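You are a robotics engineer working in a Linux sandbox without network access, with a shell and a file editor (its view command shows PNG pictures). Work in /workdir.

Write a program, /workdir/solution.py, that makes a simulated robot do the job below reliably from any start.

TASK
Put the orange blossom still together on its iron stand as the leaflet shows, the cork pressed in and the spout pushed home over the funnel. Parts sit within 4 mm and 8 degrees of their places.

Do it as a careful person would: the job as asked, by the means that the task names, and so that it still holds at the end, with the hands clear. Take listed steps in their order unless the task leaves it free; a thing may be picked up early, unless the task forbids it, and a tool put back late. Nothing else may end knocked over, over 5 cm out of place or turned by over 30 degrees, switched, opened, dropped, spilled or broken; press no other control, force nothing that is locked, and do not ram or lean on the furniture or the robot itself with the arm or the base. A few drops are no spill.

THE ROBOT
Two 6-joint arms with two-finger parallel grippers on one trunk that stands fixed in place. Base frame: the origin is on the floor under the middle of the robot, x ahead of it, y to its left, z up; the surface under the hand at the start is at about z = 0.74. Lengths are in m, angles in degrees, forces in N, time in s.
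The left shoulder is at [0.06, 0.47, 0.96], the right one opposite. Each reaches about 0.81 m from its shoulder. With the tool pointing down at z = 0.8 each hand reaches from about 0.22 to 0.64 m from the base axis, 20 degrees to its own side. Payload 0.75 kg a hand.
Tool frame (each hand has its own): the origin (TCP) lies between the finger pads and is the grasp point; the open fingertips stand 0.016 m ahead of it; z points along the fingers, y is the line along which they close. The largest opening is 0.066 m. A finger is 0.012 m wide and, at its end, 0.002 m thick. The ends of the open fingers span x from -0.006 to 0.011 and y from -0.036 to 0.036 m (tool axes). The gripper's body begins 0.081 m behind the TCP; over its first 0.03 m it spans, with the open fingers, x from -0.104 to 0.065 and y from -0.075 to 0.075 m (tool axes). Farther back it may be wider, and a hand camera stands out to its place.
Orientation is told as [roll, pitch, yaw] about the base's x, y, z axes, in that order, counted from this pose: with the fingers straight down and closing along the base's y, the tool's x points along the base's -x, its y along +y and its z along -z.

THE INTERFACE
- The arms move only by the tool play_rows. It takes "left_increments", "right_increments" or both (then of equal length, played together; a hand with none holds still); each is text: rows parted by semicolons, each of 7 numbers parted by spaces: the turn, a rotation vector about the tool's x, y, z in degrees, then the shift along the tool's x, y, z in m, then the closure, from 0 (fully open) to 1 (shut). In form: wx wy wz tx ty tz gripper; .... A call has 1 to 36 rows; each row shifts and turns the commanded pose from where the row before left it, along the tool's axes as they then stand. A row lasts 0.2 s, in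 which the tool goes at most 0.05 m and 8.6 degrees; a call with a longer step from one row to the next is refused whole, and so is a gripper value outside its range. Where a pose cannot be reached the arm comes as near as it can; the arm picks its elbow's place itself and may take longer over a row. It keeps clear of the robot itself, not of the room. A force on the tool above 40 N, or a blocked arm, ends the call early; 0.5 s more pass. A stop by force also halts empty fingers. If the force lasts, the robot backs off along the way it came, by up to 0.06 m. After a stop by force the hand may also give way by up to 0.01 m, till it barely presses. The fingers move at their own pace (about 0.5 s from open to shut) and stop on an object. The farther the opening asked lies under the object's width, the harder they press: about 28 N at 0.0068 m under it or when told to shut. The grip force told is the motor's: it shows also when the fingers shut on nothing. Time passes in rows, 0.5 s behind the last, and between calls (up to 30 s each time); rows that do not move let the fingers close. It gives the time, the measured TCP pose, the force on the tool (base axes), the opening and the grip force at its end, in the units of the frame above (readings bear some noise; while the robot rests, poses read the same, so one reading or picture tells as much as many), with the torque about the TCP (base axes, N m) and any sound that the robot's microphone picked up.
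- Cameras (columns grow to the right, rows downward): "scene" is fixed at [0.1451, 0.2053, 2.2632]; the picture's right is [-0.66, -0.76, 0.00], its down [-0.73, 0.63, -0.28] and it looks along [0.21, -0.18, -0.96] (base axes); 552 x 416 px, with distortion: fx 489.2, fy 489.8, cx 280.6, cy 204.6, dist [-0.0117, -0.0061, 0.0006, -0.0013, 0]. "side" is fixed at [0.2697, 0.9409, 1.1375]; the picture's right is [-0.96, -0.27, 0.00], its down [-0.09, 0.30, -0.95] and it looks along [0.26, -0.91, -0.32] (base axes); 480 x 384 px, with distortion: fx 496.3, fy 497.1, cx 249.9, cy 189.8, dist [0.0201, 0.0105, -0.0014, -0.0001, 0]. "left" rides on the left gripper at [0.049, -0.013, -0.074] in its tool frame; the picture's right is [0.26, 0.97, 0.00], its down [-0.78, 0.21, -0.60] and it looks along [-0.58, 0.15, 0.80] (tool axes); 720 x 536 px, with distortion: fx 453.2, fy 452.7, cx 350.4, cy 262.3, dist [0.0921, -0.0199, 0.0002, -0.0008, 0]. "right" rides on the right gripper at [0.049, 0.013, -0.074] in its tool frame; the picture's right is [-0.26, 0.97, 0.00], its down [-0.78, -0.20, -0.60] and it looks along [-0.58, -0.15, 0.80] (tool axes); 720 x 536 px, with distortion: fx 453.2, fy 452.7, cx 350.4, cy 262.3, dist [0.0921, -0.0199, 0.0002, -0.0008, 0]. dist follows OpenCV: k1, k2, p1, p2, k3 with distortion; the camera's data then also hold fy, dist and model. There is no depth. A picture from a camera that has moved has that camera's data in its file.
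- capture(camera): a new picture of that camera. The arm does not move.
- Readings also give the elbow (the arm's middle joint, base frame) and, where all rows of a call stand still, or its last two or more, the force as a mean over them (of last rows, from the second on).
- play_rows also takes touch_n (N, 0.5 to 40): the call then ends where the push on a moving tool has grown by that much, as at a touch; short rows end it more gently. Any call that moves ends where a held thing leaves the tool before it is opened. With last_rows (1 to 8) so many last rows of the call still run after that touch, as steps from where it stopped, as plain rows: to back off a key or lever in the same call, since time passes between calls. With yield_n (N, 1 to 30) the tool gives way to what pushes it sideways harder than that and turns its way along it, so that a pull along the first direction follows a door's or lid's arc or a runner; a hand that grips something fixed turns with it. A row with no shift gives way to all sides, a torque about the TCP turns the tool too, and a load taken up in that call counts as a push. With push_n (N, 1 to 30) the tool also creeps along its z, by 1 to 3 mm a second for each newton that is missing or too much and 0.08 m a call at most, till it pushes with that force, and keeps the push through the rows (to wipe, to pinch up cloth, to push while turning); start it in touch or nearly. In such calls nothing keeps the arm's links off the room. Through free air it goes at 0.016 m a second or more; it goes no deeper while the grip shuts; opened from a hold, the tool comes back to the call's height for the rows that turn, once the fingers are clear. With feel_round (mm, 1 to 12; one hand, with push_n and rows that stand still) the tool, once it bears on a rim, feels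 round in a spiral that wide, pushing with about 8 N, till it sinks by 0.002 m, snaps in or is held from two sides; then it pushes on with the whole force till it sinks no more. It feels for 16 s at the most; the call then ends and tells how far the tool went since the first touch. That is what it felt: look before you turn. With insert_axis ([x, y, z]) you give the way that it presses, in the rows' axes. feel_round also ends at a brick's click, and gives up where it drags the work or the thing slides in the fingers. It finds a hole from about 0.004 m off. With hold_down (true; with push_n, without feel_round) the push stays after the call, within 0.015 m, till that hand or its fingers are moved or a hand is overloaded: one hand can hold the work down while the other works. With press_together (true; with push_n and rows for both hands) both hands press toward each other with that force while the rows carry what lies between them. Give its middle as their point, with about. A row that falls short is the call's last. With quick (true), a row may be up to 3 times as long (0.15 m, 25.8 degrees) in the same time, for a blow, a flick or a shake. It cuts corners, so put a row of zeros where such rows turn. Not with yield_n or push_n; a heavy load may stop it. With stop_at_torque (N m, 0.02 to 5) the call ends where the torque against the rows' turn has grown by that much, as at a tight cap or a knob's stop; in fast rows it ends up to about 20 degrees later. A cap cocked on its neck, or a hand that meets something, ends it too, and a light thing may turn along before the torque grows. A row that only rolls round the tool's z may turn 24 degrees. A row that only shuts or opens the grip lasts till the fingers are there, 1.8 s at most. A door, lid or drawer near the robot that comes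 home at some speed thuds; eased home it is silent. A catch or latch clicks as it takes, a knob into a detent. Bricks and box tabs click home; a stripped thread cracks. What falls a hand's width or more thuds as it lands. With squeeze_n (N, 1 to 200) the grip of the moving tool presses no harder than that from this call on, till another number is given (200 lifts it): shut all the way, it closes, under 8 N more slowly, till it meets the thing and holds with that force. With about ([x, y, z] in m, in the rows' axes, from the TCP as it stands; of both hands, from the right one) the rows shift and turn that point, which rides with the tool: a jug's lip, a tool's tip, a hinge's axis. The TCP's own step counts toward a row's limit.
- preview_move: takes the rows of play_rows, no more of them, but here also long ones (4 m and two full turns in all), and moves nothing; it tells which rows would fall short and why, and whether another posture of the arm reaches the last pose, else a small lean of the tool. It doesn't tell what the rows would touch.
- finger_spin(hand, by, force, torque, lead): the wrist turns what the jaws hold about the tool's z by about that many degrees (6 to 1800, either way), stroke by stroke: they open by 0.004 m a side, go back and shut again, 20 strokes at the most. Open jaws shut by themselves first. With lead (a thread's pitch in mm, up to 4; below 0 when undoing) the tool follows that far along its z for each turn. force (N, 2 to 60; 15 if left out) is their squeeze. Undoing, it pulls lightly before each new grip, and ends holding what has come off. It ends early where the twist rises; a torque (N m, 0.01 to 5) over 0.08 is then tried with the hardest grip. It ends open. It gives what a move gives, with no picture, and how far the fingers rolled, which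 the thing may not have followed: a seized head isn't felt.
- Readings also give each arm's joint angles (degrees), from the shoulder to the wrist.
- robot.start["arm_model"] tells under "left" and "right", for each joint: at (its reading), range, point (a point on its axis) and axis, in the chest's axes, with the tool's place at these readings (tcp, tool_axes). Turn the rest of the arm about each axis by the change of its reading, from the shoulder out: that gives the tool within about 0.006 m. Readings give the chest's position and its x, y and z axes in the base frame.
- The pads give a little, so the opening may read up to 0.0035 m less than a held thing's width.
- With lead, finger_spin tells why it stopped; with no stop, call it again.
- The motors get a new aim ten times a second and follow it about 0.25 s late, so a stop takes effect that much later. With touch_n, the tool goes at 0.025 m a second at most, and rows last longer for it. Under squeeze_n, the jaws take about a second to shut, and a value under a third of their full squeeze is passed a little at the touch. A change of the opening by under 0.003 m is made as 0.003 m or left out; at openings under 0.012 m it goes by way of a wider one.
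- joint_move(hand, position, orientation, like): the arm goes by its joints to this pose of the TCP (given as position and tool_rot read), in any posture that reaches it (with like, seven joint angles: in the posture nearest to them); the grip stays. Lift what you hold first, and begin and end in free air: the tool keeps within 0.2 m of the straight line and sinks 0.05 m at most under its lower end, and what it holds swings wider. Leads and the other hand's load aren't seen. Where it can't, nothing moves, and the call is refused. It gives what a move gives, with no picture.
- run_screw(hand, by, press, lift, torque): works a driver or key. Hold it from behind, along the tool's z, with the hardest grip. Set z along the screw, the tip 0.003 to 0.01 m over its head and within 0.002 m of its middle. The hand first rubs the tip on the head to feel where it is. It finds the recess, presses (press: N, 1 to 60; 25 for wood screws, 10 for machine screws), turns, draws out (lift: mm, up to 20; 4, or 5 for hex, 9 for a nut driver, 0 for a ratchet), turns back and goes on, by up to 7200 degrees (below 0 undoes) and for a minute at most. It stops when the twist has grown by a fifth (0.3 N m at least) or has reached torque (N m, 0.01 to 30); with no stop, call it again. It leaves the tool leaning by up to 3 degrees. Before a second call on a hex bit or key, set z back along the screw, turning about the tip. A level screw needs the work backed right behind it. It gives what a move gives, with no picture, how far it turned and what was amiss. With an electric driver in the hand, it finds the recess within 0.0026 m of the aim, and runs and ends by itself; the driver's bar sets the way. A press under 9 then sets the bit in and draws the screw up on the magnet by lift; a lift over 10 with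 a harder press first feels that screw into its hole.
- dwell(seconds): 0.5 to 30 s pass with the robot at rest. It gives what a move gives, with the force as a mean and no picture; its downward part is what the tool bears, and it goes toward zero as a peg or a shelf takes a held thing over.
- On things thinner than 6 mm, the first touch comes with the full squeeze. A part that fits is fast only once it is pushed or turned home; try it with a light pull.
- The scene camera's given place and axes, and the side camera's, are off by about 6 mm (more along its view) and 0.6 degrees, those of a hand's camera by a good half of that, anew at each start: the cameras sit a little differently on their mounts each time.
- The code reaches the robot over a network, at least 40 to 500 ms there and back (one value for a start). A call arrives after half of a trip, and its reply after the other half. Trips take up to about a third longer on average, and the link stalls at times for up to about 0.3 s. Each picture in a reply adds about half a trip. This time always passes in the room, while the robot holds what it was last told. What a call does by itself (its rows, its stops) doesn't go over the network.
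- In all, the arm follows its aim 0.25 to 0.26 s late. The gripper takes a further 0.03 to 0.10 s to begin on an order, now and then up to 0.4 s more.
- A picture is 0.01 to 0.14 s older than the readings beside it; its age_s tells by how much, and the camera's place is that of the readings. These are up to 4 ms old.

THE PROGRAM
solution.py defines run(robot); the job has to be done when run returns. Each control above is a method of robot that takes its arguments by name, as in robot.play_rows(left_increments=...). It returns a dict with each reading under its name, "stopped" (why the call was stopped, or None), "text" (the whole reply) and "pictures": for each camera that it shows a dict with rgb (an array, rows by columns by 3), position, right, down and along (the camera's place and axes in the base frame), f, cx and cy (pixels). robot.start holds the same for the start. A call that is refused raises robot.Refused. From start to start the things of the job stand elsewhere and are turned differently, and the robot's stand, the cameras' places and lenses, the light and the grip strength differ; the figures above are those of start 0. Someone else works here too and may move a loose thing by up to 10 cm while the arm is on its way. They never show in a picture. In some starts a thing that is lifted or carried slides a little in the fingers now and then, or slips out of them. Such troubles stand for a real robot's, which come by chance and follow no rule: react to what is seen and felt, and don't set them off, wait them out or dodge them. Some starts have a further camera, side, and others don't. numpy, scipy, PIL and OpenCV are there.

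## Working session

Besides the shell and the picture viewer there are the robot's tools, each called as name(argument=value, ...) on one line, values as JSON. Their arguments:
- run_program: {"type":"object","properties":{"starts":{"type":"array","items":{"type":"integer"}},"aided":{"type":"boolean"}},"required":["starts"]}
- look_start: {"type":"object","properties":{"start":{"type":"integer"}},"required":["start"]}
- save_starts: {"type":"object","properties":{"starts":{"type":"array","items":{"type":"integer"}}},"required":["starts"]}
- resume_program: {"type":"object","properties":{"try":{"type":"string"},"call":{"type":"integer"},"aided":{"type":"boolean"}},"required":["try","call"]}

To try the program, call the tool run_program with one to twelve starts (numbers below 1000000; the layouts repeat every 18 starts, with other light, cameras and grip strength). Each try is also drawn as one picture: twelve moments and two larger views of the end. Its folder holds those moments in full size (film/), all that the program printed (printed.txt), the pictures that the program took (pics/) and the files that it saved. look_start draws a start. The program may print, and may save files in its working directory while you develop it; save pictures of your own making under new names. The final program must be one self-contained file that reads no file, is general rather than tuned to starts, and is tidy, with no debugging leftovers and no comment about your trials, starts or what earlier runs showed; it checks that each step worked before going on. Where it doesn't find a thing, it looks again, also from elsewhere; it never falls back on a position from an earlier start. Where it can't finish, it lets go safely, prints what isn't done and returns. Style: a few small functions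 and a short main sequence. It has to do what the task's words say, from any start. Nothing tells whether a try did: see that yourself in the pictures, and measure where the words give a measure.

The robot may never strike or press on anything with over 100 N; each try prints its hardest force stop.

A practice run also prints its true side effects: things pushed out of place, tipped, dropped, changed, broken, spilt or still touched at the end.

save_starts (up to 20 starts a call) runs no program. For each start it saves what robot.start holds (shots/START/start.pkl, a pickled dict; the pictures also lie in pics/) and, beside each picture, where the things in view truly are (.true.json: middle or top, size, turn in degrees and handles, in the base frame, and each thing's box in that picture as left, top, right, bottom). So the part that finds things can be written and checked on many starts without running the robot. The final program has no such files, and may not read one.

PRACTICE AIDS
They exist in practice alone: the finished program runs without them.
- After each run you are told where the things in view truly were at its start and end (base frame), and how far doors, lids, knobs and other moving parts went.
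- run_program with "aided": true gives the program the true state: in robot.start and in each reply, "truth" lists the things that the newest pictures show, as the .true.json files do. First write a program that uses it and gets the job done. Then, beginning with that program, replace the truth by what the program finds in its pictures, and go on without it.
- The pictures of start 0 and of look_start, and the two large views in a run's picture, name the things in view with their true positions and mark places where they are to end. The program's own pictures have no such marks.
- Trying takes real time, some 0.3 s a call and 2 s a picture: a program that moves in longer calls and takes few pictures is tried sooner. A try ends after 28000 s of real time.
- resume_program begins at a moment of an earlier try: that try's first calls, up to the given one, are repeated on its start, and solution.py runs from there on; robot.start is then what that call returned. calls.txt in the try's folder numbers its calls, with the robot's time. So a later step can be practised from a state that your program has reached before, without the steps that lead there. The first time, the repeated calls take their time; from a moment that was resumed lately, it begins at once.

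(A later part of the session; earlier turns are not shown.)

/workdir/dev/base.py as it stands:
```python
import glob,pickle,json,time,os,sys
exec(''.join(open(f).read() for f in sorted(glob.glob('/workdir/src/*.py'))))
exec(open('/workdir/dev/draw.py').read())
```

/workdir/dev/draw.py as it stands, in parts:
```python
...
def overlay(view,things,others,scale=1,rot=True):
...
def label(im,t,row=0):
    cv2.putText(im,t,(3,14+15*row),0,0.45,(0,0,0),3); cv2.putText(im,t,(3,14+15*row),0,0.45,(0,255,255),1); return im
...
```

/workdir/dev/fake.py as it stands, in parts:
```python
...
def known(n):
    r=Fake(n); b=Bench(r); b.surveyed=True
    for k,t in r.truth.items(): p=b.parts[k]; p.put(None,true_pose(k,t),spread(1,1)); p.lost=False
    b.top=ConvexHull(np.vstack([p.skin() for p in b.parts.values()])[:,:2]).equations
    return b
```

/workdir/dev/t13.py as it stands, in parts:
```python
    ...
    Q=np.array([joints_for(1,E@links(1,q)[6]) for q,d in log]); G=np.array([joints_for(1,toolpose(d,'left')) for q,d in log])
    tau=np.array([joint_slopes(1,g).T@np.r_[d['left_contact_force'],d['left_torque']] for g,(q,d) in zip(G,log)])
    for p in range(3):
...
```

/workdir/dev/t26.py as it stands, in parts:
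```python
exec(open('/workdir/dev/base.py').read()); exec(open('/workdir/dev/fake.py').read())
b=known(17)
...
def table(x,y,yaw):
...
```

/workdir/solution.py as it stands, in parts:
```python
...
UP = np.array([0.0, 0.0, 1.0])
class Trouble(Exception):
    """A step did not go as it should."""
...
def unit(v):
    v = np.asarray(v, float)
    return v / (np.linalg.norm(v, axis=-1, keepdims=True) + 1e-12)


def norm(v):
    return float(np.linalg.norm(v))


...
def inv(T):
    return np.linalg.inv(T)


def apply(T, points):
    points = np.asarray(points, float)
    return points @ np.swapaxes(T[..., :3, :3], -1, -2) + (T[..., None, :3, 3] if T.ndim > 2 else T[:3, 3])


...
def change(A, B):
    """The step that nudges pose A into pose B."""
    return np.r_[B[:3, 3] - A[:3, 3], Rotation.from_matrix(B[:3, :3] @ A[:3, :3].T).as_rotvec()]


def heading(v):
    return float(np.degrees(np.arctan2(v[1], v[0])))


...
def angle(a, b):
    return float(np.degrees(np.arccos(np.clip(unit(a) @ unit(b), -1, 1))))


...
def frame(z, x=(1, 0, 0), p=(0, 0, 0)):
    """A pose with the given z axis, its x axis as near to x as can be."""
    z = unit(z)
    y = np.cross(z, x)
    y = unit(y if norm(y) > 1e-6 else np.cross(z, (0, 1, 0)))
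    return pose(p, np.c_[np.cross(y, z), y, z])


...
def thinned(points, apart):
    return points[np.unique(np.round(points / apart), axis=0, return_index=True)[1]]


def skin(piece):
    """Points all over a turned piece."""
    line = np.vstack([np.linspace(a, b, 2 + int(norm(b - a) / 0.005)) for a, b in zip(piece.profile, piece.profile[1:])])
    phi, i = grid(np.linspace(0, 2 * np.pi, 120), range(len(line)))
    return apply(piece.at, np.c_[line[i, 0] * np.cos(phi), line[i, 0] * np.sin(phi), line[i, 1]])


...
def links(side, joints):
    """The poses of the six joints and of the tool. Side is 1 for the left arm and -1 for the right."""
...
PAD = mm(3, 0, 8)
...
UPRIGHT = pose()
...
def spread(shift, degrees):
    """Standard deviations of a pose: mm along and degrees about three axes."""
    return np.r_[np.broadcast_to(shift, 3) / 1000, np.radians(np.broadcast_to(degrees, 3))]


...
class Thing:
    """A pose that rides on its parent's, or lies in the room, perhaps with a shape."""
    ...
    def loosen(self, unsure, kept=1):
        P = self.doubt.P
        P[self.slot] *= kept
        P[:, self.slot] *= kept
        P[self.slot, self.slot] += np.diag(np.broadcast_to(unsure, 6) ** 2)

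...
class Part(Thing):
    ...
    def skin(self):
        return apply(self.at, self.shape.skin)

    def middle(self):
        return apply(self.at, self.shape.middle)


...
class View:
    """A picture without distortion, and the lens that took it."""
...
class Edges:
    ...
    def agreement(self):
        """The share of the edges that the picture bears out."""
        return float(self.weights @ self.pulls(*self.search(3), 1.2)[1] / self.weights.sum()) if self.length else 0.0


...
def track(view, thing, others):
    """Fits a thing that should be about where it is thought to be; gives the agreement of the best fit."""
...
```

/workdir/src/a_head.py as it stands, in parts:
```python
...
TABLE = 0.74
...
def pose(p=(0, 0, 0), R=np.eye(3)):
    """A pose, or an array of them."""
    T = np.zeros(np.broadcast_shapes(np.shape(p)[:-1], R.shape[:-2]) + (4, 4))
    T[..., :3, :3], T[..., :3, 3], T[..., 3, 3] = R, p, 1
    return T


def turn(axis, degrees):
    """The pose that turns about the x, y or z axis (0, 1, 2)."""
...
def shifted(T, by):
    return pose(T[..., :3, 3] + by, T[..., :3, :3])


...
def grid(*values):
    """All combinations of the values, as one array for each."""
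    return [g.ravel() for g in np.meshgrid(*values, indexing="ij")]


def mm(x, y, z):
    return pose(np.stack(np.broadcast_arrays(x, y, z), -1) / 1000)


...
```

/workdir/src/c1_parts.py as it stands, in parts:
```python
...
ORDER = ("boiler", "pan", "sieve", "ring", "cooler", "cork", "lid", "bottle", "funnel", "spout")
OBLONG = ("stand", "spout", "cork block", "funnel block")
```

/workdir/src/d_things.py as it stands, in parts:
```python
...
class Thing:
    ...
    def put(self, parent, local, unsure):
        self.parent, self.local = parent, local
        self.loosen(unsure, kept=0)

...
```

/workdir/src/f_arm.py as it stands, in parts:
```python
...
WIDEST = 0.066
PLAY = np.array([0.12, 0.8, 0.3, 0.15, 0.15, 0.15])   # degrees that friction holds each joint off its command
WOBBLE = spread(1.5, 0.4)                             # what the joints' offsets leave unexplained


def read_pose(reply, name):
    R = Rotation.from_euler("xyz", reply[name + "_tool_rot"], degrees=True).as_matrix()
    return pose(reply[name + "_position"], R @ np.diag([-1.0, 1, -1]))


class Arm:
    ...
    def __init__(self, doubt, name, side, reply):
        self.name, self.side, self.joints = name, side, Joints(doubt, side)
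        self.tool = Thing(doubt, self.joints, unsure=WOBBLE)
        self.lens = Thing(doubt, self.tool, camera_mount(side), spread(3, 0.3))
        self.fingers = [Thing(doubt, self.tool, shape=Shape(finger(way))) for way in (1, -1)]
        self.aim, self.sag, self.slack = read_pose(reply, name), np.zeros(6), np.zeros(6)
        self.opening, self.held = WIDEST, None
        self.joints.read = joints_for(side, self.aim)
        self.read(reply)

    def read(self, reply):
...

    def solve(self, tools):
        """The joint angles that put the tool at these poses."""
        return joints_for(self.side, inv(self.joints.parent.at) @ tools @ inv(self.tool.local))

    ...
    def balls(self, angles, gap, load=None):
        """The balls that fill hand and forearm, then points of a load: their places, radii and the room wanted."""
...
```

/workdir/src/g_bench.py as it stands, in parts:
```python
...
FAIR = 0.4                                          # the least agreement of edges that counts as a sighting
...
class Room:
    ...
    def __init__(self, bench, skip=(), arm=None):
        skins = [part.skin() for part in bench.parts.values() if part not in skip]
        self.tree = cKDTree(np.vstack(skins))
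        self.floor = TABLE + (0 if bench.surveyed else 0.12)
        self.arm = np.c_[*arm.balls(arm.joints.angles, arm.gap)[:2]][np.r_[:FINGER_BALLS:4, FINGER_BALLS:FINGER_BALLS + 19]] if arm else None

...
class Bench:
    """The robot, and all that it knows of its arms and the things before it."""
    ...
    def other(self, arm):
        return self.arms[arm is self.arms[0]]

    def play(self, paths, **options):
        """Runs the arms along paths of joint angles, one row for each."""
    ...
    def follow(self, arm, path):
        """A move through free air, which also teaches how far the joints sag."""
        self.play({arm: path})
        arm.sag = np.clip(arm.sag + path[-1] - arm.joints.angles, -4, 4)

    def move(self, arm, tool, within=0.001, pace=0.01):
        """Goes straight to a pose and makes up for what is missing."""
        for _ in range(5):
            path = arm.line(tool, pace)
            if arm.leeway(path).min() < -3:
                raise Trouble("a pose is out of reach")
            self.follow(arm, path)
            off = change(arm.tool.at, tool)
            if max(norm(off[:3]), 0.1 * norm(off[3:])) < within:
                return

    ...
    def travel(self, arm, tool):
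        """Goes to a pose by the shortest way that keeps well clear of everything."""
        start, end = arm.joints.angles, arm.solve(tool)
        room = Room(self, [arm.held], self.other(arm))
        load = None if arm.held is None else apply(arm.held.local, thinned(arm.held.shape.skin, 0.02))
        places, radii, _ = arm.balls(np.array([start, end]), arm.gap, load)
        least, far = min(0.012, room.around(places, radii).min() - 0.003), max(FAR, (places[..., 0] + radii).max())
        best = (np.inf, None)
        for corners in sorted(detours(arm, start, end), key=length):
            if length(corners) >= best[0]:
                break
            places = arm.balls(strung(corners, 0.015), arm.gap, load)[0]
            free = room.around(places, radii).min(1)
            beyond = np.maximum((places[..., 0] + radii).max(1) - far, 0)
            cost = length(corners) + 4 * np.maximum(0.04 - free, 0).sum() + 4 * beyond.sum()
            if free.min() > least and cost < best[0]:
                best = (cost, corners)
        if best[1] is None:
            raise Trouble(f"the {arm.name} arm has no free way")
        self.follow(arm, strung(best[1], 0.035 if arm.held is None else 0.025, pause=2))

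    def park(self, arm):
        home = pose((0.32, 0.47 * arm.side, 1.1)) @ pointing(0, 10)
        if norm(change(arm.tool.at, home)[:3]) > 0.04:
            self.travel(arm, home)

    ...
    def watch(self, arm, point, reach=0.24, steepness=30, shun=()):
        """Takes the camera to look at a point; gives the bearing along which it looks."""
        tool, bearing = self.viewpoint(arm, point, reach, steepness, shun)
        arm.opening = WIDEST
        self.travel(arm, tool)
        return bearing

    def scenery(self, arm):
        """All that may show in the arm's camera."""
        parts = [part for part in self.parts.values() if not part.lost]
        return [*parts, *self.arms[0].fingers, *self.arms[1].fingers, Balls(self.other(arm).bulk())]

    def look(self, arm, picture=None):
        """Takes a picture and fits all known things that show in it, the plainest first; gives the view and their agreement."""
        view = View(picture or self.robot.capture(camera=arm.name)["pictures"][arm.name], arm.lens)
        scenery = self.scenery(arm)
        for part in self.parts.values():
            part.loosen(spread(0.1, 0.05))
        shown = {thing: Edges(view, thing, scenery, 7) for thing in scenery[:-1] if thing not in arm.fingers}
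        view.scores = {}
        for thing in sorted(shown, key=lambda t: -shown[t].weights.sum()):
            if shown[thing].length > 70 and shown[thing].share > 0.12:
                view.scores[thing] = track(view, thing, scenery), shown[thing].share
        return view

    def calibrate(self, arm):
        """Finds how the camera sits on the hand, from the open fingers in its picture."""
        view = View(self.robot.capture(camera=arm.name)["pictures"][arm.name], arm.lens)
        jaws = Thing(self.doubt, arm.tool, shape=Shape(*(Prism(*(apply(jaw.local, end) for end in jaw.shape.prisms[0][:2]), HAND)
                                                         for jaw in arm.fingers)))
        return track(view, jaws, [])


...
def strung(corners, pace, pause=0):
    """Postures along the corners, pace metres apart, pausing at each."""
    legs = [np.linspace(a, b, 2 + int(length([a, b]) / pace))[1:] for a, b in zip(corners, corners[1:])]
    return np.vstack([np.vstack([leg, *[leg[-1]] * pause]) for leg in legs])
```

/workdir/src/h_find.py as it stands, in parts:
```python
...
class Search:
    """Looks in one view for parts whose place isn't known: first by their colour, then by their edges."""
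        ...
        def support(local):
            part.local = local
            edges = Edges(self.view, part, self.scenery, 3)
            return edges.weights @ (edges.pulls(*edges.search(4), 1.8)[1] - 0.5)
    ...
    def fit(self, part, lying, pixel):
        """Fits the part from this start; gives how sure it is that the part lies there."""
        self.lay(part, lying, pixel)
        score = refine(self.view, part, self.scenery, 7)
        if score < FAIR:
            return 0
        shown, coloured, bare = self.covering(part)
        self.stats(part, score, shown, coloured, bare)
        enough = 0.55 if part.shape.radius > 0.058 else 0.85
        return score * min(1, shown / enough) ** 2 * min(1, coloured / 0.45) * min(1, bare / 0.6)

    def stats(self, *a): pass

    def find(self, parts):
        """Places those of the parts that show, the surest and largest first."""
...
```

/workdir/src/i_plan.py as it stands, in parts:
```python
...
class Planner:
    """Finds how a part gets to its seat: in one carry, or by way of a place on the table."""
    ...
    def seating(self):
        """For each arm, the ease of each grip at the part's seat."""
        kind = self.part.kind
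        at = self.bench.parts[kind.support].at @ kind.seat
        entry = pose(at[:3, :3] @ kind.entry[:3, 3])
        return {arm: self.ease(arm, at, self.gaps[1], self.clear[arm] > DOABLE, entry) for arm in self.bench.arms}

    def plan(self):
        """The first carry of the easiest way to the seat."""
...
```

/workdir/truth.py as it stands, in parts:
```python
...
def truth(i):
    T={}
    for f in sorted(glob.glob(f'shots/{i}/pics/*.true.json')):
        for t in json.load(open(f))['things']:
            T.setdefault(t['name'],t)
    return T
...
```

View /workdir/start0/pics/000_scene.png

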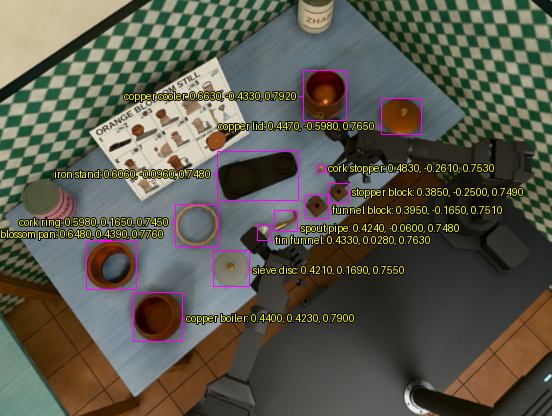

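View /workdir/start0/pics/000_side.png

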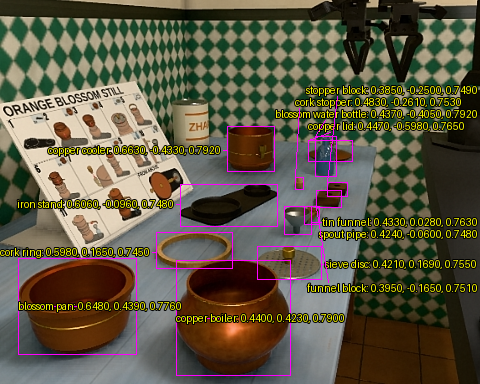

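```bash
cd /workdir && cat dev/t26.py; cat > dev/t27.py <<'E'
exec(open('/workdir/dev/base.py').read()); exec(open('/workdir/dev/fake.py').read())
# spout: which tool directions can seat it, by side of the grip
b=known(17)
for p in b.parts.values():
    if p.name not in ('stand',): p.put(None,shifted(p.at,(0,0,-1)),0)
side,roll,tilt,spin=grid((90,-90),(-30,-15,0,15,30),range(-30,61,10),(0,180))
for x,y in ((0.46,0.0),(0.5,0.0),(0.5,0.05),(0.5,-0.05),(0.54,0)):
  print(x,y)
  for yaw in range(-180,180,20):
    b.parts['stand'].put(None,pose((x,y,TABLE))@turn(2,yaw)@mm(60,0,0),0)
    for n in ORDER: p=b.parts[n]; p.put(b.parts[p.kind.support],p.kind.seat,0)
    p=b.parts['spout']; pl=Planner(b,p); s=pl.seating()
    up=(p.kind.rests[0]@p.kind.grips)[:,2,2]<0
    out='%5d '%yaw
    for a in b.arms:
        for m in (up,~up):
            e=np.where(m,s[a],-1); i=e.argmax()
            out+=' | %s %5.2f'%(a.name[0],e[i])+(' r%3d t%3d..%3d'%(roll[i],tilt[e>0.4].min(),tilt[e>0.4].max()) if e[i]>0.4 else ' '*14)
    print(out)
E
OMP_NUM_THREADS=1 python3 dev/t27.py
```

```text
exec(open('/workdir/dev/base.py').read()); exec(open('/workdir/dev/fake.py').read())
b=known(17)
for p in b.parts.values(): p.put(None,pose((0,0,-1)),0)
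PL={n:Planner(b,b.parts[n]) for n in ORDER}
def table(x,y,yaw):
    b.parts['stand'].put(None,pose((x,y,TABLE))@turn(2,yaw)@mm(60,0,0),0); out={}
    for n in ORDER: b.parts[n].put(None,pose((0,0,-1)),0)
    for n in ORDER:
        P=PL[n]; P.room=Room(b,[b.parts[n]]); S=P.seating()
        if n=='spout': S={a:e[(P.grips[:,1,2]<-.3)] for a,e in S.items()}
        if n=='cooler': S={a:e for a,e in S.items()}
        out[n]=[max(0,e.max()) for e in S.values()]; q=b.parts[n]; q.put(b.parts[q.kind.support],q.kind.seat,0)
    return out
d=lambda v:str(min(9,int(v*10)))
print('boil pan siev ring cool cork lid bott funn spout (LR)')
for x,y in ((.44,0),(.48,0),(.52,0),(.56,0),(.6,0),(.48,.06),(.52,.06),(.48,-.06),(.52,-.06),(.48,.12),(.48,-.12)):
    print(x,y,' '.join(d(l)+d(r) for l,r in table(x,y,90).values()))
for x,y in ((.47,0),(.52,0)):
  for yaw in range(0,360,20): print(x,y,'yaw',wrap(yaw),' '.join(d(l)+d(r) for l,r in list(table(x,y,yaw).values())[4:]))
0.46 0.0
 -180  | l  0.48 r 30 t 60.. 60 | l  1.00 r-30 t-10.. 60 | r  1.00 r  0 t-10.. 60 | r  0.48 r-30 t 60.. 60
 -160  | l -0.64               | l  1.00 r-30 t-10.. 60 | r  1.00 r  0 t-10.. 60 | r  1.00 r-30 t 30.. 60
 -140  | l -0.73               | l  1.00 r-30 t  0.. 50 | r  1.00 r  0 t-10.. 60 | r  1.00 r-30 t 10.. 60
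 -120  | l -0.64               | l  1.00 r-30 t-10.. 20 | r  1.00 r  0 t 10.. 60 | r  1.00 r-30 t  0.. 60
 -100  | l -0.64               | l  0.42 r-15 t-10..-10 | r  1.00 r 30 t 30.. 60 | r  1.00 r-30 t-10.. 60
  -80  | l -0.64               | l  0.09               | r  0.36               | r  1.00 r-30 t-10.. 60
  -60  | l -0.64               | l -0.08               | r -0.64               | r  1.00 r-30 t-10.. 60
  -40  | l  0.04               | l -0.64               | r -0.76               | r  1.00 r-30 t  0.. 40
  -20  | l  0.04               | l -0.64               | r -0.64               | r  1.00 r-30 t-10.. 20
    0  | l  0.24               | l -0.64               | r -0.64               | r  0.24              
   20  | l  1.00 r  0 t-10.. 20 | l -0.64               | r -0.64               | r  0.04              
   40  | l  1.00 r  0 t  0.. 40 | l -0.76               | r -0.64               | r  0.04              
   60  | l  1.00 r  0 t-10.. 60 | l -0.64               | r -0.08               | r -0.64              
   80  | l  1.00 r  0 t-10.. 60 | l  0.36               | r  0.09               | r -0.64              
  100  | l  1.00 r  0 t-10.. 60 | l  1.00 r-30 t 30.. 60 | r  0.42 r 15 t-10..-10 | r -0.64              
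  120  | l  1.00 r  0 t  0.. 60 | l  1.00 r-30 t 10.. 60 | r  1.00 r 15 t-10.. 20 | r -0.64              
  140  | l  1.00 r  0 t 10.. 60 | l  1.00 r-30 t-10.. 60 | r  1.00 r  0 t  0.. 50 | r -0.73              
  160  | l  1.00 r 30 t 30.. 60 | l  1.00 r-30 t-10.. 60 | r  1.00 r  0 t-10.. 60 | r -0.64              
0.5 0.0
 -180  | l  0.30               | l  1.00 r-30 t-10.. 60 | r  1.00 r  0 t-10.. 60 | r  0.30              
 -160  | l -0.64               | l  1.00 r-30 t-10.. 60 | r  1.00 r  0 t-10.. 40 | r  1.00 r-30 t 40.. 60
 -140  | l -0.64               | l  1.00 r-30 t 10.. 40 | r  1.00 r  0 t  0.. 60 | r  1.00 r-30 t 10.. 60
 -120  | l -0.64               | l  1.00 r-15 t-10.. 10 | r  1.00 r 15 t 20.. 60 | r  1.00 r-30 t  0.. 60
 -100  | l -0.64               | l  0.28               | r  1.00 r 30 t 40.. 60 | r  1.00 r-30 t-10.. 60
  -80  | l -0.64               | l -0.11               | r -0.64               | r  1.00 r-30 t-10.. 60
  -60  | l -0.64               | l -0.64               | r -0.64               | r  1.00 r-30 t-10.. 60
  -40  | l -0.64               | l -0.64               | r -0.84               | r  1.00 r-30 t  0.. 30
  -20  | l  0.00               | l -0.64               | r -0.64               | r  0.87 r-15 t-10..  0
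    0  | l  0.09               | l -0.64               | r -0.64               | r  0.09              
   20  | l  0.87 r 15 t-10..  0 | l -0.64               | r -0.64               | r  0.00              
   40  | l  1.00 r  0 t  0.. 30 | l -0.84               | r -0.64               | r -0.64              
   60  | l  1.00 r  0 t-10.. 60 | l -0.64               | r -0.64               | r -0.64              
   80  | l  1.00 r  0 t-10.. 60 | l -0.64               | r -0.11               | r -0.64              
  100  | l  1.00 r  0 t-10.. 60 | l  1.00 r-30 t 40.. 60 | r  0.28               | r -0.64              
  120  | l  1.00 r  0 t  0.. 60 | l  1.00 r-30 t 20.. 60 | r  1.00 r 15 t-10.. 10 | r -0.64              
  140  | l  1.00 r  0 t 10.. 60 | l  1.00 r-30 t  0.. 60 | r  1.00 r  0 t 10.. 40 | r -0.64              
  160  | l  1.00 r 30 t 40.. 60 | l  1.00 r-30 t-10.. 40 | r  1.00 r 15 t-10.. 60 | r -0.64              
0.5 0.05
 -180  | l  1.00 r 30 t 50.. 60 | l  1.00 r-30 t-10.. 60 | r  1.00 r  0 t-10.. 60 | r -0.64              
 -160  | l -0.64               | l  1.00 r-30 t-10.. 60 | r  1.00 r  0 t-10.. 60 | r  1.00 r-30 t 50.. 60
 -140  | l -0.64               | l  1.00 r-30 t 10.. 60 | r  1.00 r  0 t 10.. 60 | r  1.00 r-30 t 20.. 60
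 -120  | l -0.64               | l  1.00 r-30 t-10.. 30 | r  1.00 r 15 t 20.. 60 | r  1.00 r-30 t 10.. 60
 -100  | l -0.64               | l  0.65 r-15 t-10..  0 | r  1.00 r 30 t 50.. 60 | r  1.00 r-30 t-10.. 60
  -80  | l -0.64               | l  0.03               | r -0.64               | r  1.00 r-30 t-10.. 60
  -60  | l -0.64               | l  0.04               | r -0.64               | r  1.00 r-30 t-10.. 60
  -40  | l -0.64               | l -0.64               | r -0.66               | r  1.00 r-30 t  0.. 30
  -20  | l -0.06               | l -0.64               | r -0.64               | r  0.50 r-15 t-10..  0
    0  | l  0.10               | l -0.64               | r -0.64               | r  0.09              
   20  | l  0.87 r 15 t-10.. 10 | l -0.64               | r -0.64               | r -0.19              
   40  | l  1.00 r  0 t  0.. 40 | l -0.84               | r -0.64               | r -0.64              
   60  | l  1.00 r  0 t 20.. 60 | l -0.64               | r -0.64               | r -0.64              
   80  | l  1.00 r  0 t-10.. 60 | l  0.06               | r -0.11               | r -0.64              
  100  | l  1.00 r  0 t-10.. 60 | l  1.00 r-30 t 40.. 60 | r  0.06               | r -0.64              
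  120  | l  1.00 r  0 t-10.. 50 | l  1.00 r-30 t 10.. 60 | r  0.55 r 15 t-10..  0 | r -0.64              
  140  | l  1.00 r  0 t  0.. 60 | l  1.00 r-30 t  0.. 60 | r  1.00 r  0 t  0.. 30 | r -0.64              
  160  | l  1.00 r 15 t 20.. 60 | l  1.00 r-30 t-10.. 40 | r  1.00 r  0 t-10.. 60 | r -0.64              
0.5 -0.05
 -180  | l -0.64               | l  1.00 r-30 t-10.. 60 | r  1.00 r  0 t-10.. 60 | r  1.00 r-30 t 50.. 60
 -160  | l -0.64               | l  1.00 r-30 t-10.. 60 | r  1.00 r  0 t-10.. 40 | r  1.00 r-30 t 20.. 60
 -140  | l -0.64               | l  1.00 r-30 t  0.. 30 | r  1.00 r  0 t  0.. 60 | r  1.00 r-30 t  0.. 60
 -120  | l -0.64               | l  0.55 r-15 t-10..  0 | r  1.00 r 15 t 10.. 60 | r  1.00 r-30 t-10.. 50
 -100  | l -0.64               | l  0.06               | r  1.00 r 30 t 40.. 60 | r  1.00 r-30 t-10.. 60
  -80  | l -0.64               | l -0.11               | r  0.06               | r  1.00 r-30 t-10.. 60
  -60  | l -0.64               | l -0.64               | r -0.64               | r  1.00 r-30 t 20.. 60
  -40  | l -0.64               | l -0.64               | r -0.84               | r  1.00 r-30 t  0.. 40
  -20  | l -0.19               | l -0.64               | r -0.64               | r  0.87 r-15 t-10.. 10
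    0  | l  0.09               | l -0.64               | r -0.64               | r  0.10              
   20  | l  0.50 r 15 t-10..  0 | l -0.64               | r -0.64               | r -0.06              
   40  | l  1.00 r  0 t  0.. 30 | l -0.66               | r -0.64               | r -0.64              
   60  | l  1.00 r  0 t-10.. 60 | l -0.64               | r  0.04               | r -0.64              
   80  | l  1.00 r  0 t-10.. 60 | l -0.64               | r  0.03               | r -0.64              
  100  | l  1.00 r  0 t-10.. 60 | l  1.00 r-30 t 50.. 60 | r  0.65 r 15 t-10..  0 | r -0.64              
  120  | l  1.00 r  0 t 10.. 60 | l  1.00 r-30 t 20.. 60 | r  1.00 r  0 t-10.. 30 | r -0.64              
  140  | l  1.00 r 15 t 20.. 60 | l  1.00 r-30 t 10.. 60 | r  1.00 r  0 t 10.. 60 | r -0.64              
  160  | l  1.00 r 30 t 50.. 60 | l  1.00 r-30 t-10.. 60 | r  1.00 r 15 t-10.. 60 | r -0.64              
0.54 0
 -180  | l  0.03               | l  1.00 r-30 t-10.. 60 | r  1.00 r  0 t-10.. 60 | r  0.03              
 -160  | l -0.64               | l  1.00 r-30 t-10.. 60 | r  1.00 r  0 t-10.. 40 | r  1.00 r-30 t 40.. 60
 -140  | l -0.64               | l  1.00 r-30 t 10.. 40 | r  1.00 r  0 t 10.. 60 | r  1.00 r-30 t 20.. 60
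 -120  | l -0.64               | l  1.00 r-15 t-10.. 10 | r  1.00 r 15 t 30.. 60 | r  1.00 r-30 t  0.. 50
 -100  | l -0.64               | l  0.08               | r  1.00 r 30 t 50.. 60 | r  1.00 r-30 t-10.. 60
  -80  | l -0.64               | l -0.04               | r -0.64               | r  1.00 r-30 t-10.. 60
  -60  | l -0.64               | l -0.64               | r -0.64               | r  1.00 r-30 t-10.. 60
  -40  | l -0.64               | l -0.64               | r -0.85               | r  1.00 r-30 t  0.. 20
  -20  | l -0.64               | l -0.64               | r -0.64               | r  0.41 r  0 t-10..-10
    0  | l  0.07               | l -0.64               | r -0.64               | r  0.07              
   20  | l  0.41 r  0 t-10..-10 | l -0.64               | r -0.64               | r -0.64              
   40  | l  1.00 r  0 t  0.. 20 | l -0.85               | r -0.64               | r -0.64              
   60  | l  1.00 r  0 t-10.. 60 | l -0.64               | r -0.64               | r -0.64              
   80  | l  1.00 r  0 t-10.. 60 | l -0.64               | r -0.04               | r -0.64              
  100  | l  1.00 r  0 t-10.. 60 | l  1.00 r-30 t 50.. 60 | r  0.08               | r -0.64              
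  120  | l  1.00 r  0 t  0.. 50 | l  1.00 r-30 t 30.. 60 | r  1.00 r 15 t-10.. 10 | r -0.64              
  140  | l  1.00 r 15 t 20.. 60 | l  1.00 r-30 t 10.. 60 | r  1.00 r  0 t 10.. 40 | r -0.64              
  160  | l  1.00 r 30 t 40.. 60 | l  1.00 r-30 t-10.. 40 | r  1.00 r 15 t-10.. 60 | r -0.64              
```

```bash
cd /workdir && python3 - <<'E'
import re
def sub(f,a,b,n=1):
    s=open(f).read(); assert s.count(a)>=1,(f,a); open(f,'w').write(s.replace(a,b) if n==0 else s.replace(a,b,n))
sub('src/f_arm.py','''        self.aim, self.sag, self.slack = read_pose(reply, name), np.zeros(6), np.zeros(6)
''','''        self.pad = Thing(doubt, self.tool, PAD)
        self.aim, self.sag, self.bare_sag, self.slack = read_pose(reply, name), np.zeros(6), np.zeros(6), np.zeros(6)
''')
sub('src/f_arm.py','''WOBBLE = spread(1.5, 0.4)                             # what the joints' offsets leave unexplained
''','''WOBBLE = spread(1.5, 0.4)                             # what the joints' offsets leave unexplained
SLIP = spread((2.5, 0.7, 2.5), (3, 4, 3))             # how far a part may shift between the pads
''')
sub('src/f_arm.py','''    def solve(self, tools):''','''    def hold(self, part, grip):
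        self.pad.put(self.tool, PAD, SLIP)
        part.put(self.pad, inv(grip @ PAD), 0)
        self.held, self.bare_sag = part, self.sag

    @property
    def grip(self):
        """The tool's pose in the frame of the part that it holds."""
        return inv(self.pad.local @ self.held.local)

    def solve(self, tools):''')
sub('src/g_bench.py','''apply(arm.held.local, thinned(arm.held.shape.skin, 0.02))
        places, radii, _ = arm.balls(np.array([start, end]), arm.gap, load)''','''apply(inv(arm.grip), thinned(arm.held.shape.skin, 0.02))
        gap = max(arm.gap, arm.opening)
        places, radii, _ = arm.balls(np.array([start, end]), gap, load)''')
sub('src/g_bench.py','arm.balls(strung(corners, 0.015), arm.gap, load)[0]','arm.balls(strung(corners, 0.015), gap, load)[0]')
sub('src/g_bench.py','''    def move(self, arm, tool, within=0.001, pace=0.01):
        """Goes straight to a pose and makes up for what is missing."""
        for _ in range(5):''','''    def move(self, arm, tool, within=0.001, pace=0.01, tries=5):
        """Goes straight to a pose and makes up for what is missing."""
        for _ in range(tries):''')
sub('src/g_bench.py','''        """Takes a picture and fits all known things that show in it, the plainest first; gives the view and their agreement."""''',
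'''        """Takes a picture, fits the known things in it, the plainest first, and looks for lost ones; gives those that it saw."""''')
sub('src/g_bench.py','''        view.scores = {}
        for thing in sorted(shown, key=lambda t: -shown[t].weights.sum()):
            if shown[thing].length > 70 and shown[thing].share > 0.12:
                view.scores[thing] = track(view, thing, scenery), shown[thing].share
        return view
''','''        scores = {thing: track(view, thing, scenery) for thing in sorted(shown, key=lambda t: -shown[t].weights.sum())
                  if shown[thing].length > 70 and shown[thing].share > 0.12}
        for thing, score in scores.items():
            if thing.parent is None and score < FAIR and shown[thing].share > 0.5:
                thing.lost = True
        lost = [part for part in self.parts.values() if part.lost]
        if lost:
            Search(view, self.scenery(arm)).find(lost)
        self.hook(arm, view, scores, shown, lost)
        return [part for part in self.parts.values() if not part.lost and (part in lost or scores.get(part, 0) > FAIR)]

    def hook(self, *a): pass
''')
sub('src/g_bench.py','''    def look(self, arm, picture=None):''','''    def look(self, arm):''')
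sub('src/g_bench.py','''View(picture or self.robot''','''View(self.robot''')
sub('src/g_bench.py','''        for part in self.parts.values():
            part.loosen(spread(0.1, 0.05))
''','''        for thing in (*self.parts.values(), self.arms[0].pad, self.arms[1].pad):
            thing.loosen(spread(0.1, 0.05))
''')
sub('src/h_find.py','''        self.stats(part, score, shown, coloured, bare)
''','')
sub('src/h_find.py','''    def stats(self, *a): pass

''','')
E
cat > src/j_hands.py <<'E'


# ---------------------------------------------------------------- finding, taking and placing

def survey(bench):
    """Looks over the table, strip by strip, till all parts of the still are found."""
    for x, arm in itertools.product((0.4, 0.6), bench.arms):
        if any(bench.parts[name].lost for name in ("stand", *ORDER)):
            bench.park(bench.other(arm))
            for y in (0.48, 0.24, 0.02):
                bench.watch(arm, np.array([x, y * arm.side, TABLE]), 0.45, 70)
                bench.look(arm)


def misfit(part, at):
    """How far a part is off a pose: its middle across and along the vertical, and its turn where that shows."""
    off = part.middle() - apply(at, part.shape.middle)
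    axes = (0, 2) if part.name in (*OBLONG, "cooler") else (2,)
    return norm(off[:2]), off[2], max(angle(part.at[:3, i], at[:3, i]) for i in axes)


def inspect(bench, part):
    """Finds a part on the table afresh and from close by, till two findings agree."""
    for _ in range(4):
        if part.lost:
            survey(bench)
        if not part.lost:
            before, arm = part.at, bench.arms[int(part.middle()[1] < 0)]
            along = [heading(way * before[:3, 0]) for way in (1, -1) if part.name == "cooler"]
            bench.park(bench.other(arm))
            bench.watch(arm, part.middle(), 0.2 + 1.3 * part.shape.radius, 55, along)
            part.lost = True
            bench.look(arm)
            across, _, turned = misfit(part, before)
            if not part.lost and across < 0.012 and turned < 12:
                return
    raise Trouble(f"the {part.name} can't be found")


def sight(bench, arm, part):
    """Makes sure that a part is still where it was, and finds its place more exactly."""
    before = part.at
    if part not in bench.look(arm) or misfit(part, before)[0] > 0.02:
        raise Trouble(f"the {part.name} isn't where it was")


def take(bench, arm, part, grip):
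    """Closes the hand on a part."""
    bench.park(bench.other(arm))
    arm.opening = min(part.kind.width / 1000 + TAKING, WIDEST)
    bench.travel(arm, part.at @ grip @ STANDOFF)
    sight(bench, arm, part)
    bench.move(arm, part.at @ grip @ mm(0, 0, -22), 0.003)
    sight(bench, arm, part)
    bench.move(arm, part.at @ grip, pace=0.006)
    bench.grip(arm, 0)
    arm.hold(part, grip)


def lift(bench, arm, way=0.03 * UP):
    """Lifts the part just taken, and checks that it came along."""
    part = arm.held
    bench.move(arm, shifted(arm.tool.at, way), 0.008, 0.006)
    arm.tool.loosen(WOBBLE)
    if part not in bench.look(arm):
        raise Trouble(f"the {part.name} didn't come along")


def let_go(bench, arm, support):
    """Gives the part's weight to its support, opens the fingers and draws back."""
    part = arm.held
    arm.sag = arm.bare_sag
    bench.play({arm: [arm.joints.angles] * 2})
    part.put(support, inv(support.at) @ part.at if support else part.at, spread(2, (2, 2, 2)))
    arm.held = None
    arm.tool.loosen(WOBBLE)
    bench.grip(arm, part.kind.width / 1000 + LEAVING)
    back_off(bench, arm)


def back_off(bench, arm):
    tool = arm.tool.at
    rise = UP - tool[2, 1] * tool[:3, 1]
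    corners = np.array([tool, shifted(tool @ mm(0, 0, -6), 0.012 * rise), shifted(tool @ STANDOFF, 0.012 * rise)])
    bench.follow(arm, strung(arm.solve(corners), 0.008))


def bring(bench, arm, leg, entry):
    """Holds the part just off its entry, and lines it up under the other hand's camera."""
    part, watcher, way = arm.held, bench.other(arm), unit(entry)

    def goal(off):
        at = leg.support.at @ leg.local
        return at @ pose(entry + off * way) @ arm.grip

    bench.travel(arm, goal(0.03))
    arm.pad.loosen(SLIP / 2)
    bearings = []
    for off in (0.012, 0.005):
        point = apply(leg.support.at @ leg.local, entry + off * way)
        bearings.append(bench.watch(watcher, point, 0.15 + 1.3 * part.shape.radius, 25, bearings))
        bench.look(watcher)
        bench.look(arm)
        bench.move(arm, goal(off), 0.0015)
    for _ in range(4):
        bench.look(watcher)
        bench.look(arm)
        if norm(change(part.at, goal(0.005) @ inv(arm.grip))[:3]) < 0.001:
            break
        bench.move(arm, goal(0.005), 0.0007)


def seat(bench, arm, leg):
    """Lowers the held part into its seat."""
    part = arm.held
    entry = leg.local[:3, :3].T @ part.kind.seat[:3, :3] @ part.kind.entry[:3, 3]
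    bring(bench, arm, leg, entry)
    for off in np.arange(norm(entry) - 0.004, -0.004, -0.008):
        bench.move(arm, leg.support.at @ leg.local @ pose(max(off, 0) * unit(entry)) @ arm.grip, pace=0.003, tries=1)
    bench.move(arm, leg.support.at @ leg.local @ pose(-0.001 * unit(entry)) @ arm.grip, pace=0.003, tries=1)
    bench.look(bench.other(arm))
    let_go(bench, arm, leg.support)
    bench.look(bench.other(arm))
    bench.look(arm)
    part.local = straightened(part)


def straightened(part):
    """The pose of a part on its support, without the turn about its axis if it is round."""
    return part.local if part.name in (*OBLONG, "cooler") else frame(part.local[:3, 2], p=part.local[:3, 3])


def set_down(bench, arm, at):
    """Puts the held part down on the table."""
    bench.travel(arm, shifted(at, 0.035 * UP) @ arm.grip)
    arm.pad.loosen(SLIP / 2)
    bench.look(arm)
    bench.move(arm, shifted(at, 0.008 * UP) @ arm.grip, 0.002)
    bench.move(arm, shifted(at, -0.003 * UP) @ arm.grip, pace=0.003, tries=1)
    let_go(bench, arm, None)
    bench.look(arm)


def carry(bench, part, leg):
    take(bench, leg.arm, part, leg.grip)
    lift(bench, leg.arm)
    if leg.support:
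        seat(bench, leg.arm, leg)
    else:
        set_down(bench, leg.arm, leg.local)
E
cat > dev/hook.py <<'E'
import pickle,time,base64,zlib,traceback
np.set_printoptions(precision=1,suppress=True,linewidth=200,sign=' ')
class Dev:
    calls=0; pics=0; t0=time.time(); truth={}; clock=0; f=open('log.txt','w'); tape=[]; force={}; errs={}
def log(*a):
    print('%3d %4.0f'%(Dev.calls,Dev.clock),*a,file=Dev.f,flush=True)
class Rec:
    def __init__(s,r): s.r=r; s.start=r.start; s.Refused=r.Refused
    def __getattr__(s,n):
        def f(**k):
            d=getattr(s.r,n)(**k); Dev.calls+=1; Dev.clock=d.get('clock',Dev.clock)
            if 'truth' in d and n=='capture': Dev.truth={TRUE_NAMES[t['name']]:t for t in (d['truth']['things'] if isinstance(d['truth'],dict) else d['truth']) if t['name'] in TRUE_NAMES}
            for h in('left','right'):
                if h+'_contact_force' in d: Dev.force[h]=np.array(d[h+'_contact_force'])
            for key in d:
                if 'sound' in key or 'heard' in key: log('SOUND',key,d[key])
            if d.get('stopped'): log('STOP',d['stopped'])
            Dev.last=d
            return d
        return f
def snapshot(b):
    T=b.doubt.things
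    return dict(P=b.doubt.P.astype('f8'),things=[(T.index(t.parent) if t.parent else None,t.local) for t in T],lost={k:p.lost for k,p in b.parts.items()},
        arms=[dict(aim=a.aim,sag=a.sag,bare_sag=a.bare_sag,slack=a.slack,opening=a.opening,gap=a.gap,held=a.held and a.held.name,read=a.joints.read) for a in b.arms],
        top=getattr(b,'top',None),surveyed=b.surveyed,calls=Dev.calls,pics=Dev.pics)
def revive(b,s):
    while len(b.doubt.things)<len(s['things']): Thing(b.doubt)
    T=b.doubt.things; b.doubt.P=s['P'].copy()
    for t,(p,l) in zip(T,s['things']): t.parent,t.local=(None if p is None else T[p]),l
    for k,v in s['lost'].items(): b.parts[k].lost=v
    for a,d in zip(b.arms,s['arms']):
        d=dict(d); a.joints.read=d.pop('read'); h=d.pop('held'); a.held=h and b.parts[h]; a.__dict__.update(d)
    b.top=s['top']; b.surveyed=s['surveyed']; Dev.calls=s['calls']; Dev.pics=s['pics']
def mark(b,name):
    pickle.dump(snapshot(b),open('snap_%04d.pkl'%Dev.calls,'wb')); log('=====',name)
def _hook(b,arm,view,scores,shown,lost):
    Dev.pics+=1; sc=b.scenery(arm)
    im=overlay(view,sc[:-1],sc); nm=lambda t:getattr(t,'name','f')
    txt=' '.join('%s %.2f'%(nm(t)[:5],s) for t,s in scores.items())+''.join(' +'+p.name for p in lost if not p.lost)
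    label(im,'%d %s '%(Dev.calls,arm.name[0])+txt); cv2.imwrite('o%04d.jpg'%Dev.calls,im,[1,85])
    extra=''
    if any(p.lost for p in lost): extra+=' LOST '+','.join(p.name for p in lost if p.lost)
    Dev.errs.update({k:1000*(b.parts[k].middle()-apply(b.parts[k].at,b.parts[k].shape.middle)+apply(b.parts[k].at,np.array(CENTRES[k])/1000)-t['centre']) for k,t in Dev.truth.items() if not b.parts[k].lost})
    p=getattr(Dev,'part',None)
    if p is not None and p.name in Dev.truth and not p.lost:
        t=Dev.truth[p.name]; extra+=' | err %s tilt %.1f/%.1f'%(Dev.errs[p.name],angle(p.at[:3,2],UP),t['tilt'])
        if p.name in('cooler','spout','stand'): extra+=' yaw %.1f/%.1f'%(heading(p.at[:3,0]),t['yaw'])
        s=p.kind.support
        if s in Dev.errs and norm((p.middle()-b.parts[s].middle())[:2])<0.16:
            extra+=' rel %s'%(Dev.errs[p.name]-Dev.errs[s])
    if p is not None and p.kind.support and not p.lost:
        o=p.middle()-apply(b.parts[p.kind.support].at@p.kind.seat,p.shape.middle)
        if norm(o)<0.1: extra+=' off %s'%(1000*o)
    for a in b.arms:
        if a.held is not None: c=change(PAD,a.pad.local); extra+=' pad %s'%np.r_[c[:3]*1000,np.degrees(c[3:])]
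    log('look',arm.name[0],txt+extra)
Bench.hook=_hook
def _wrap(cls,name,after=None,before=None):
    f=getattr(cls,name) if cls else globals()[name]
    def g(*a,**k):
        if before: before(*a,**k)
        r=f(*a,**k)
        if after: after(r,*a,**k)
        return r
    if cls: setattr(cls,name,g)
    else: globals()[name]=g
def _followed(r,b,arm,path,**k):
    want=b.arms and arm.joints.parent.at@links(arm.side,path[-1])[6]@arm.tool.local; c=change(want,arm.tool.at)
    log('  go',arm.name[0],len(path),'at',np.round(arm.tool.at[:3,3]*1000).astype(int),'miss',c[:3]*1000,'%.1fd'%np.degrees(norm(c[3:])),'sag',arm.sag,'F',Dev.force[arm.name],'gap %.1f'%(arm.gap*1000))
_wrap(Bench,'follow',_followed)
_wrap(Bench,'grip',lambda r,b,arm,*a,**k:log('grip',arm.name[0],'gap %.1f'%(arm.gap*1000),'force',Dev.last[arm.name+'_gripper_force']))
def _carry(b,part,leg):
    Dev.part=part; T=part.at@leg.grip; E=(leg.support.at if leg.support else UPRIGHT)@leg.local@leg.grip
    log('LEG',part.name,leg.arm.name,'ease %.2f'%leg.ease,'to',leg.support.name if leg.support else leg.local[:2,3]*1000,'tilt %.0f az %.0f -> tilt %.0f az %.0f'%(angle(T[:3,2],-UP),heading(T[:3,2]),angle(E[:3,2],-UP),heading(E[:3,2])))
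_wrap(None,'carry',None,_carry)
for _n in('take','lift','seat','set_down','let_go','inspect'): _wrap(None,_n,None,lambda b,*a,_n=_n,**k:mark(b,_n))
def begin(robot):
    r=Rec(robot); b=Bench(r)
    if 'SNAP' in globals(): revive(b,pickle.loads(zlib.decompress(base64.b64decode(SNAP))))
    return b
E
cat > build.py <<'E'
import sys,glob,base64,zlib
src=''.join(open(f).read() for f in sorted(glob.glob('/workdir/src/*.py')))
for extra in sys.argv[1:]:
    if extra.endswith('.pkl'): src+='\nSNAP=%r\n'%base64.b64encode(zlib.compress(open(extra,'rb').read())).decode()
    else: src+='\n\n'+open('/workdir/dev/'+extra+'.py').read()
open('/workdir/solution.py','w').write(src)
E
cat > dev/x4.py <<'E'
def run(robot):
    b=begin(robot)
    try:
        for a in b.arms: b.calibrate(a)
        survey(b); b.surveyed=True
        b.top=ConvexHull(np.vstack([p.skin() for p in b.parts.values() if not p.lost])[:,:2]).equations
        for name in ORDER[:5]:
            p=Dev.part=b.parts[name]
            for _ in range(3):
                inspect(b,p); leg=Planner(b,p).plan(); carry(b,p,leg)
                if leg.support: break
        mark(b,'end')
    except Exception: log(traceback.format_exc())
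E
python3 build.py draw hook x4; python3 -c "
import pickle
d=pickle.load(open('shots/0/start.pkl','rb')); print([k for k in d]); print(d['pictures']['left'].keys())"; head -c 700 shots/0/pics/000_left.true.json
```

```text
['stopped', 'text', 'clock', 'left_position', 'left_tool_rot', 'left_contact_force', 'left_torque', 'left_finger_gap', 'left_gripper_force', 'left_joint angles', 'left_elbow', 'right_position', 'right_tool_rot', 'right_contact_force', 'right_torque', 'right_finger_gap', 'right_gripper_force', 'right_joint angles', 'right_elbow', 'chest position', 'chest axes', 'pictures', 'arm_model']
dict_keys(['position', 'right', 'down', 'along', 'f', 'cx', 'cy', 'fy', 'dist', 'model', 'age_s', 'rgb'])
{"time_s": 0.0, "things": [{"name": "iron stand", "centre": [0.606, -0.096, 0.748], "size": [0.26, 0.127, 0.017], "yaw": -112.0, "tilt": 0, "foot_top_z": [0.74, 0.757], "box": [116, 257, 236, 358]}, {"name": "copper boiler", "centre": [0.44, 0.423, 0.79], "size": [0.141, 0.134, 0.1], "yaw": -140.0, "tilt": 0, "foot_top_z": [0.74, 0.84], "handles": [[0.398, 0.388, 0.834], [0.481, 0.459, 0.834]], "box": [560, 253, 726, 403]}, {"name": "blossom pan", "centre": [0.648, 0.439, 0.776], "size": [0.146, 0.146, 0.073], "yaw": 84.0, "tilt": 0, "foot_top_z": [0.74, 0.813], "handles": [[0.656, 0.504, 0.806], [0.641, 0.373, 0.806]], "box": [477, 386, 530, 492]}, {"name": "sieve disc", "centre": [0.421, 0
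```

run_program(starts=[17], aided=true)

```text
start 17: the program ran to its end; ended at 350 s after 209 calls; force stops 0; side effects: still seal is still touched; picture: runs/014_start17/film.png
truly, at the start (base frame, m): iron stand middle [0.504, -0.019, 0.748], turned -93.0 degrees; copper boiler middle [0.44, 0.438, 0.79], turned 18.0 degrees; blossom pan middle [0.686, 0.383, 0.776], turned 161.0 degrees; sieve disc middle [0.323, 0.169, 0.755], turned 120.0 degrees; cork ring middle [0.489, 0.241, 0.745], turned 178.0 degrees; copper cooler middle [0.623, -0.396, 0.792], turned 169.0 degrees; copper lid middle [0.407, -0.457, 0.765], turned -75.0 degrees; blossom water bottle middle [0.498, -0.262, 0.792], turned 95.0 degrees; tin funnel middle [0.654, -0.138, 0.763], turned -144.0 degrees; spout pipe middle [0.329, -0.027, 0.748], turned -82.0 degrees; cork stopper middle [0.344, -0.318, 0.753], turned 179.0 degrees; stopper block middle [0.335, -0.2, 0.749], turned -90.0 degrees; funnel block middle [0.345, -0.115, 0.751], turned -90.0 degrees
truly, at the end (base frame, m): iron stand middle [0.504, -0.019, 0.748], turned -93.0 degrees; copper boiler middle [0.508, 0.041, 0.795], turned 103.0 degrees; blossom pan middle [0.508, 0.041, 0.869], turned 123.0 degrees; sieve disc middle [0.508, 0.041, 0.864], turned 18.0 degrees; cork ring middle [0.483, 0.241, 0.777], turned 172.0 degrees; copper cooler middle [0.623, -0.396, 0.792], turned 169.0 degrees; copper lid middle [0.407, -0.457, 0.765], turned -75.0 degrees; blossom water bottle middle [0.498, -0.262, 0.792], turned 95.0 degrees; tin funnel middle [0.654, -0.138, 0.763], turned -144.0 degrees; spout pipe middle [0.329, -0.027, 0.748], turned -82.0 degrees; cork stopper middle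 [0.344, -0.318, 0.753], turned 179.0 degrees; rose petal tin middle [0.88, 0.52, 0.805], turned -65.0 degrees; stopper block middle [0.335, -0.2, 0.749], turned -90.0 degrees; funnel block middle [0.345, -0.115, 0.751], turned -90.0 degrees
```

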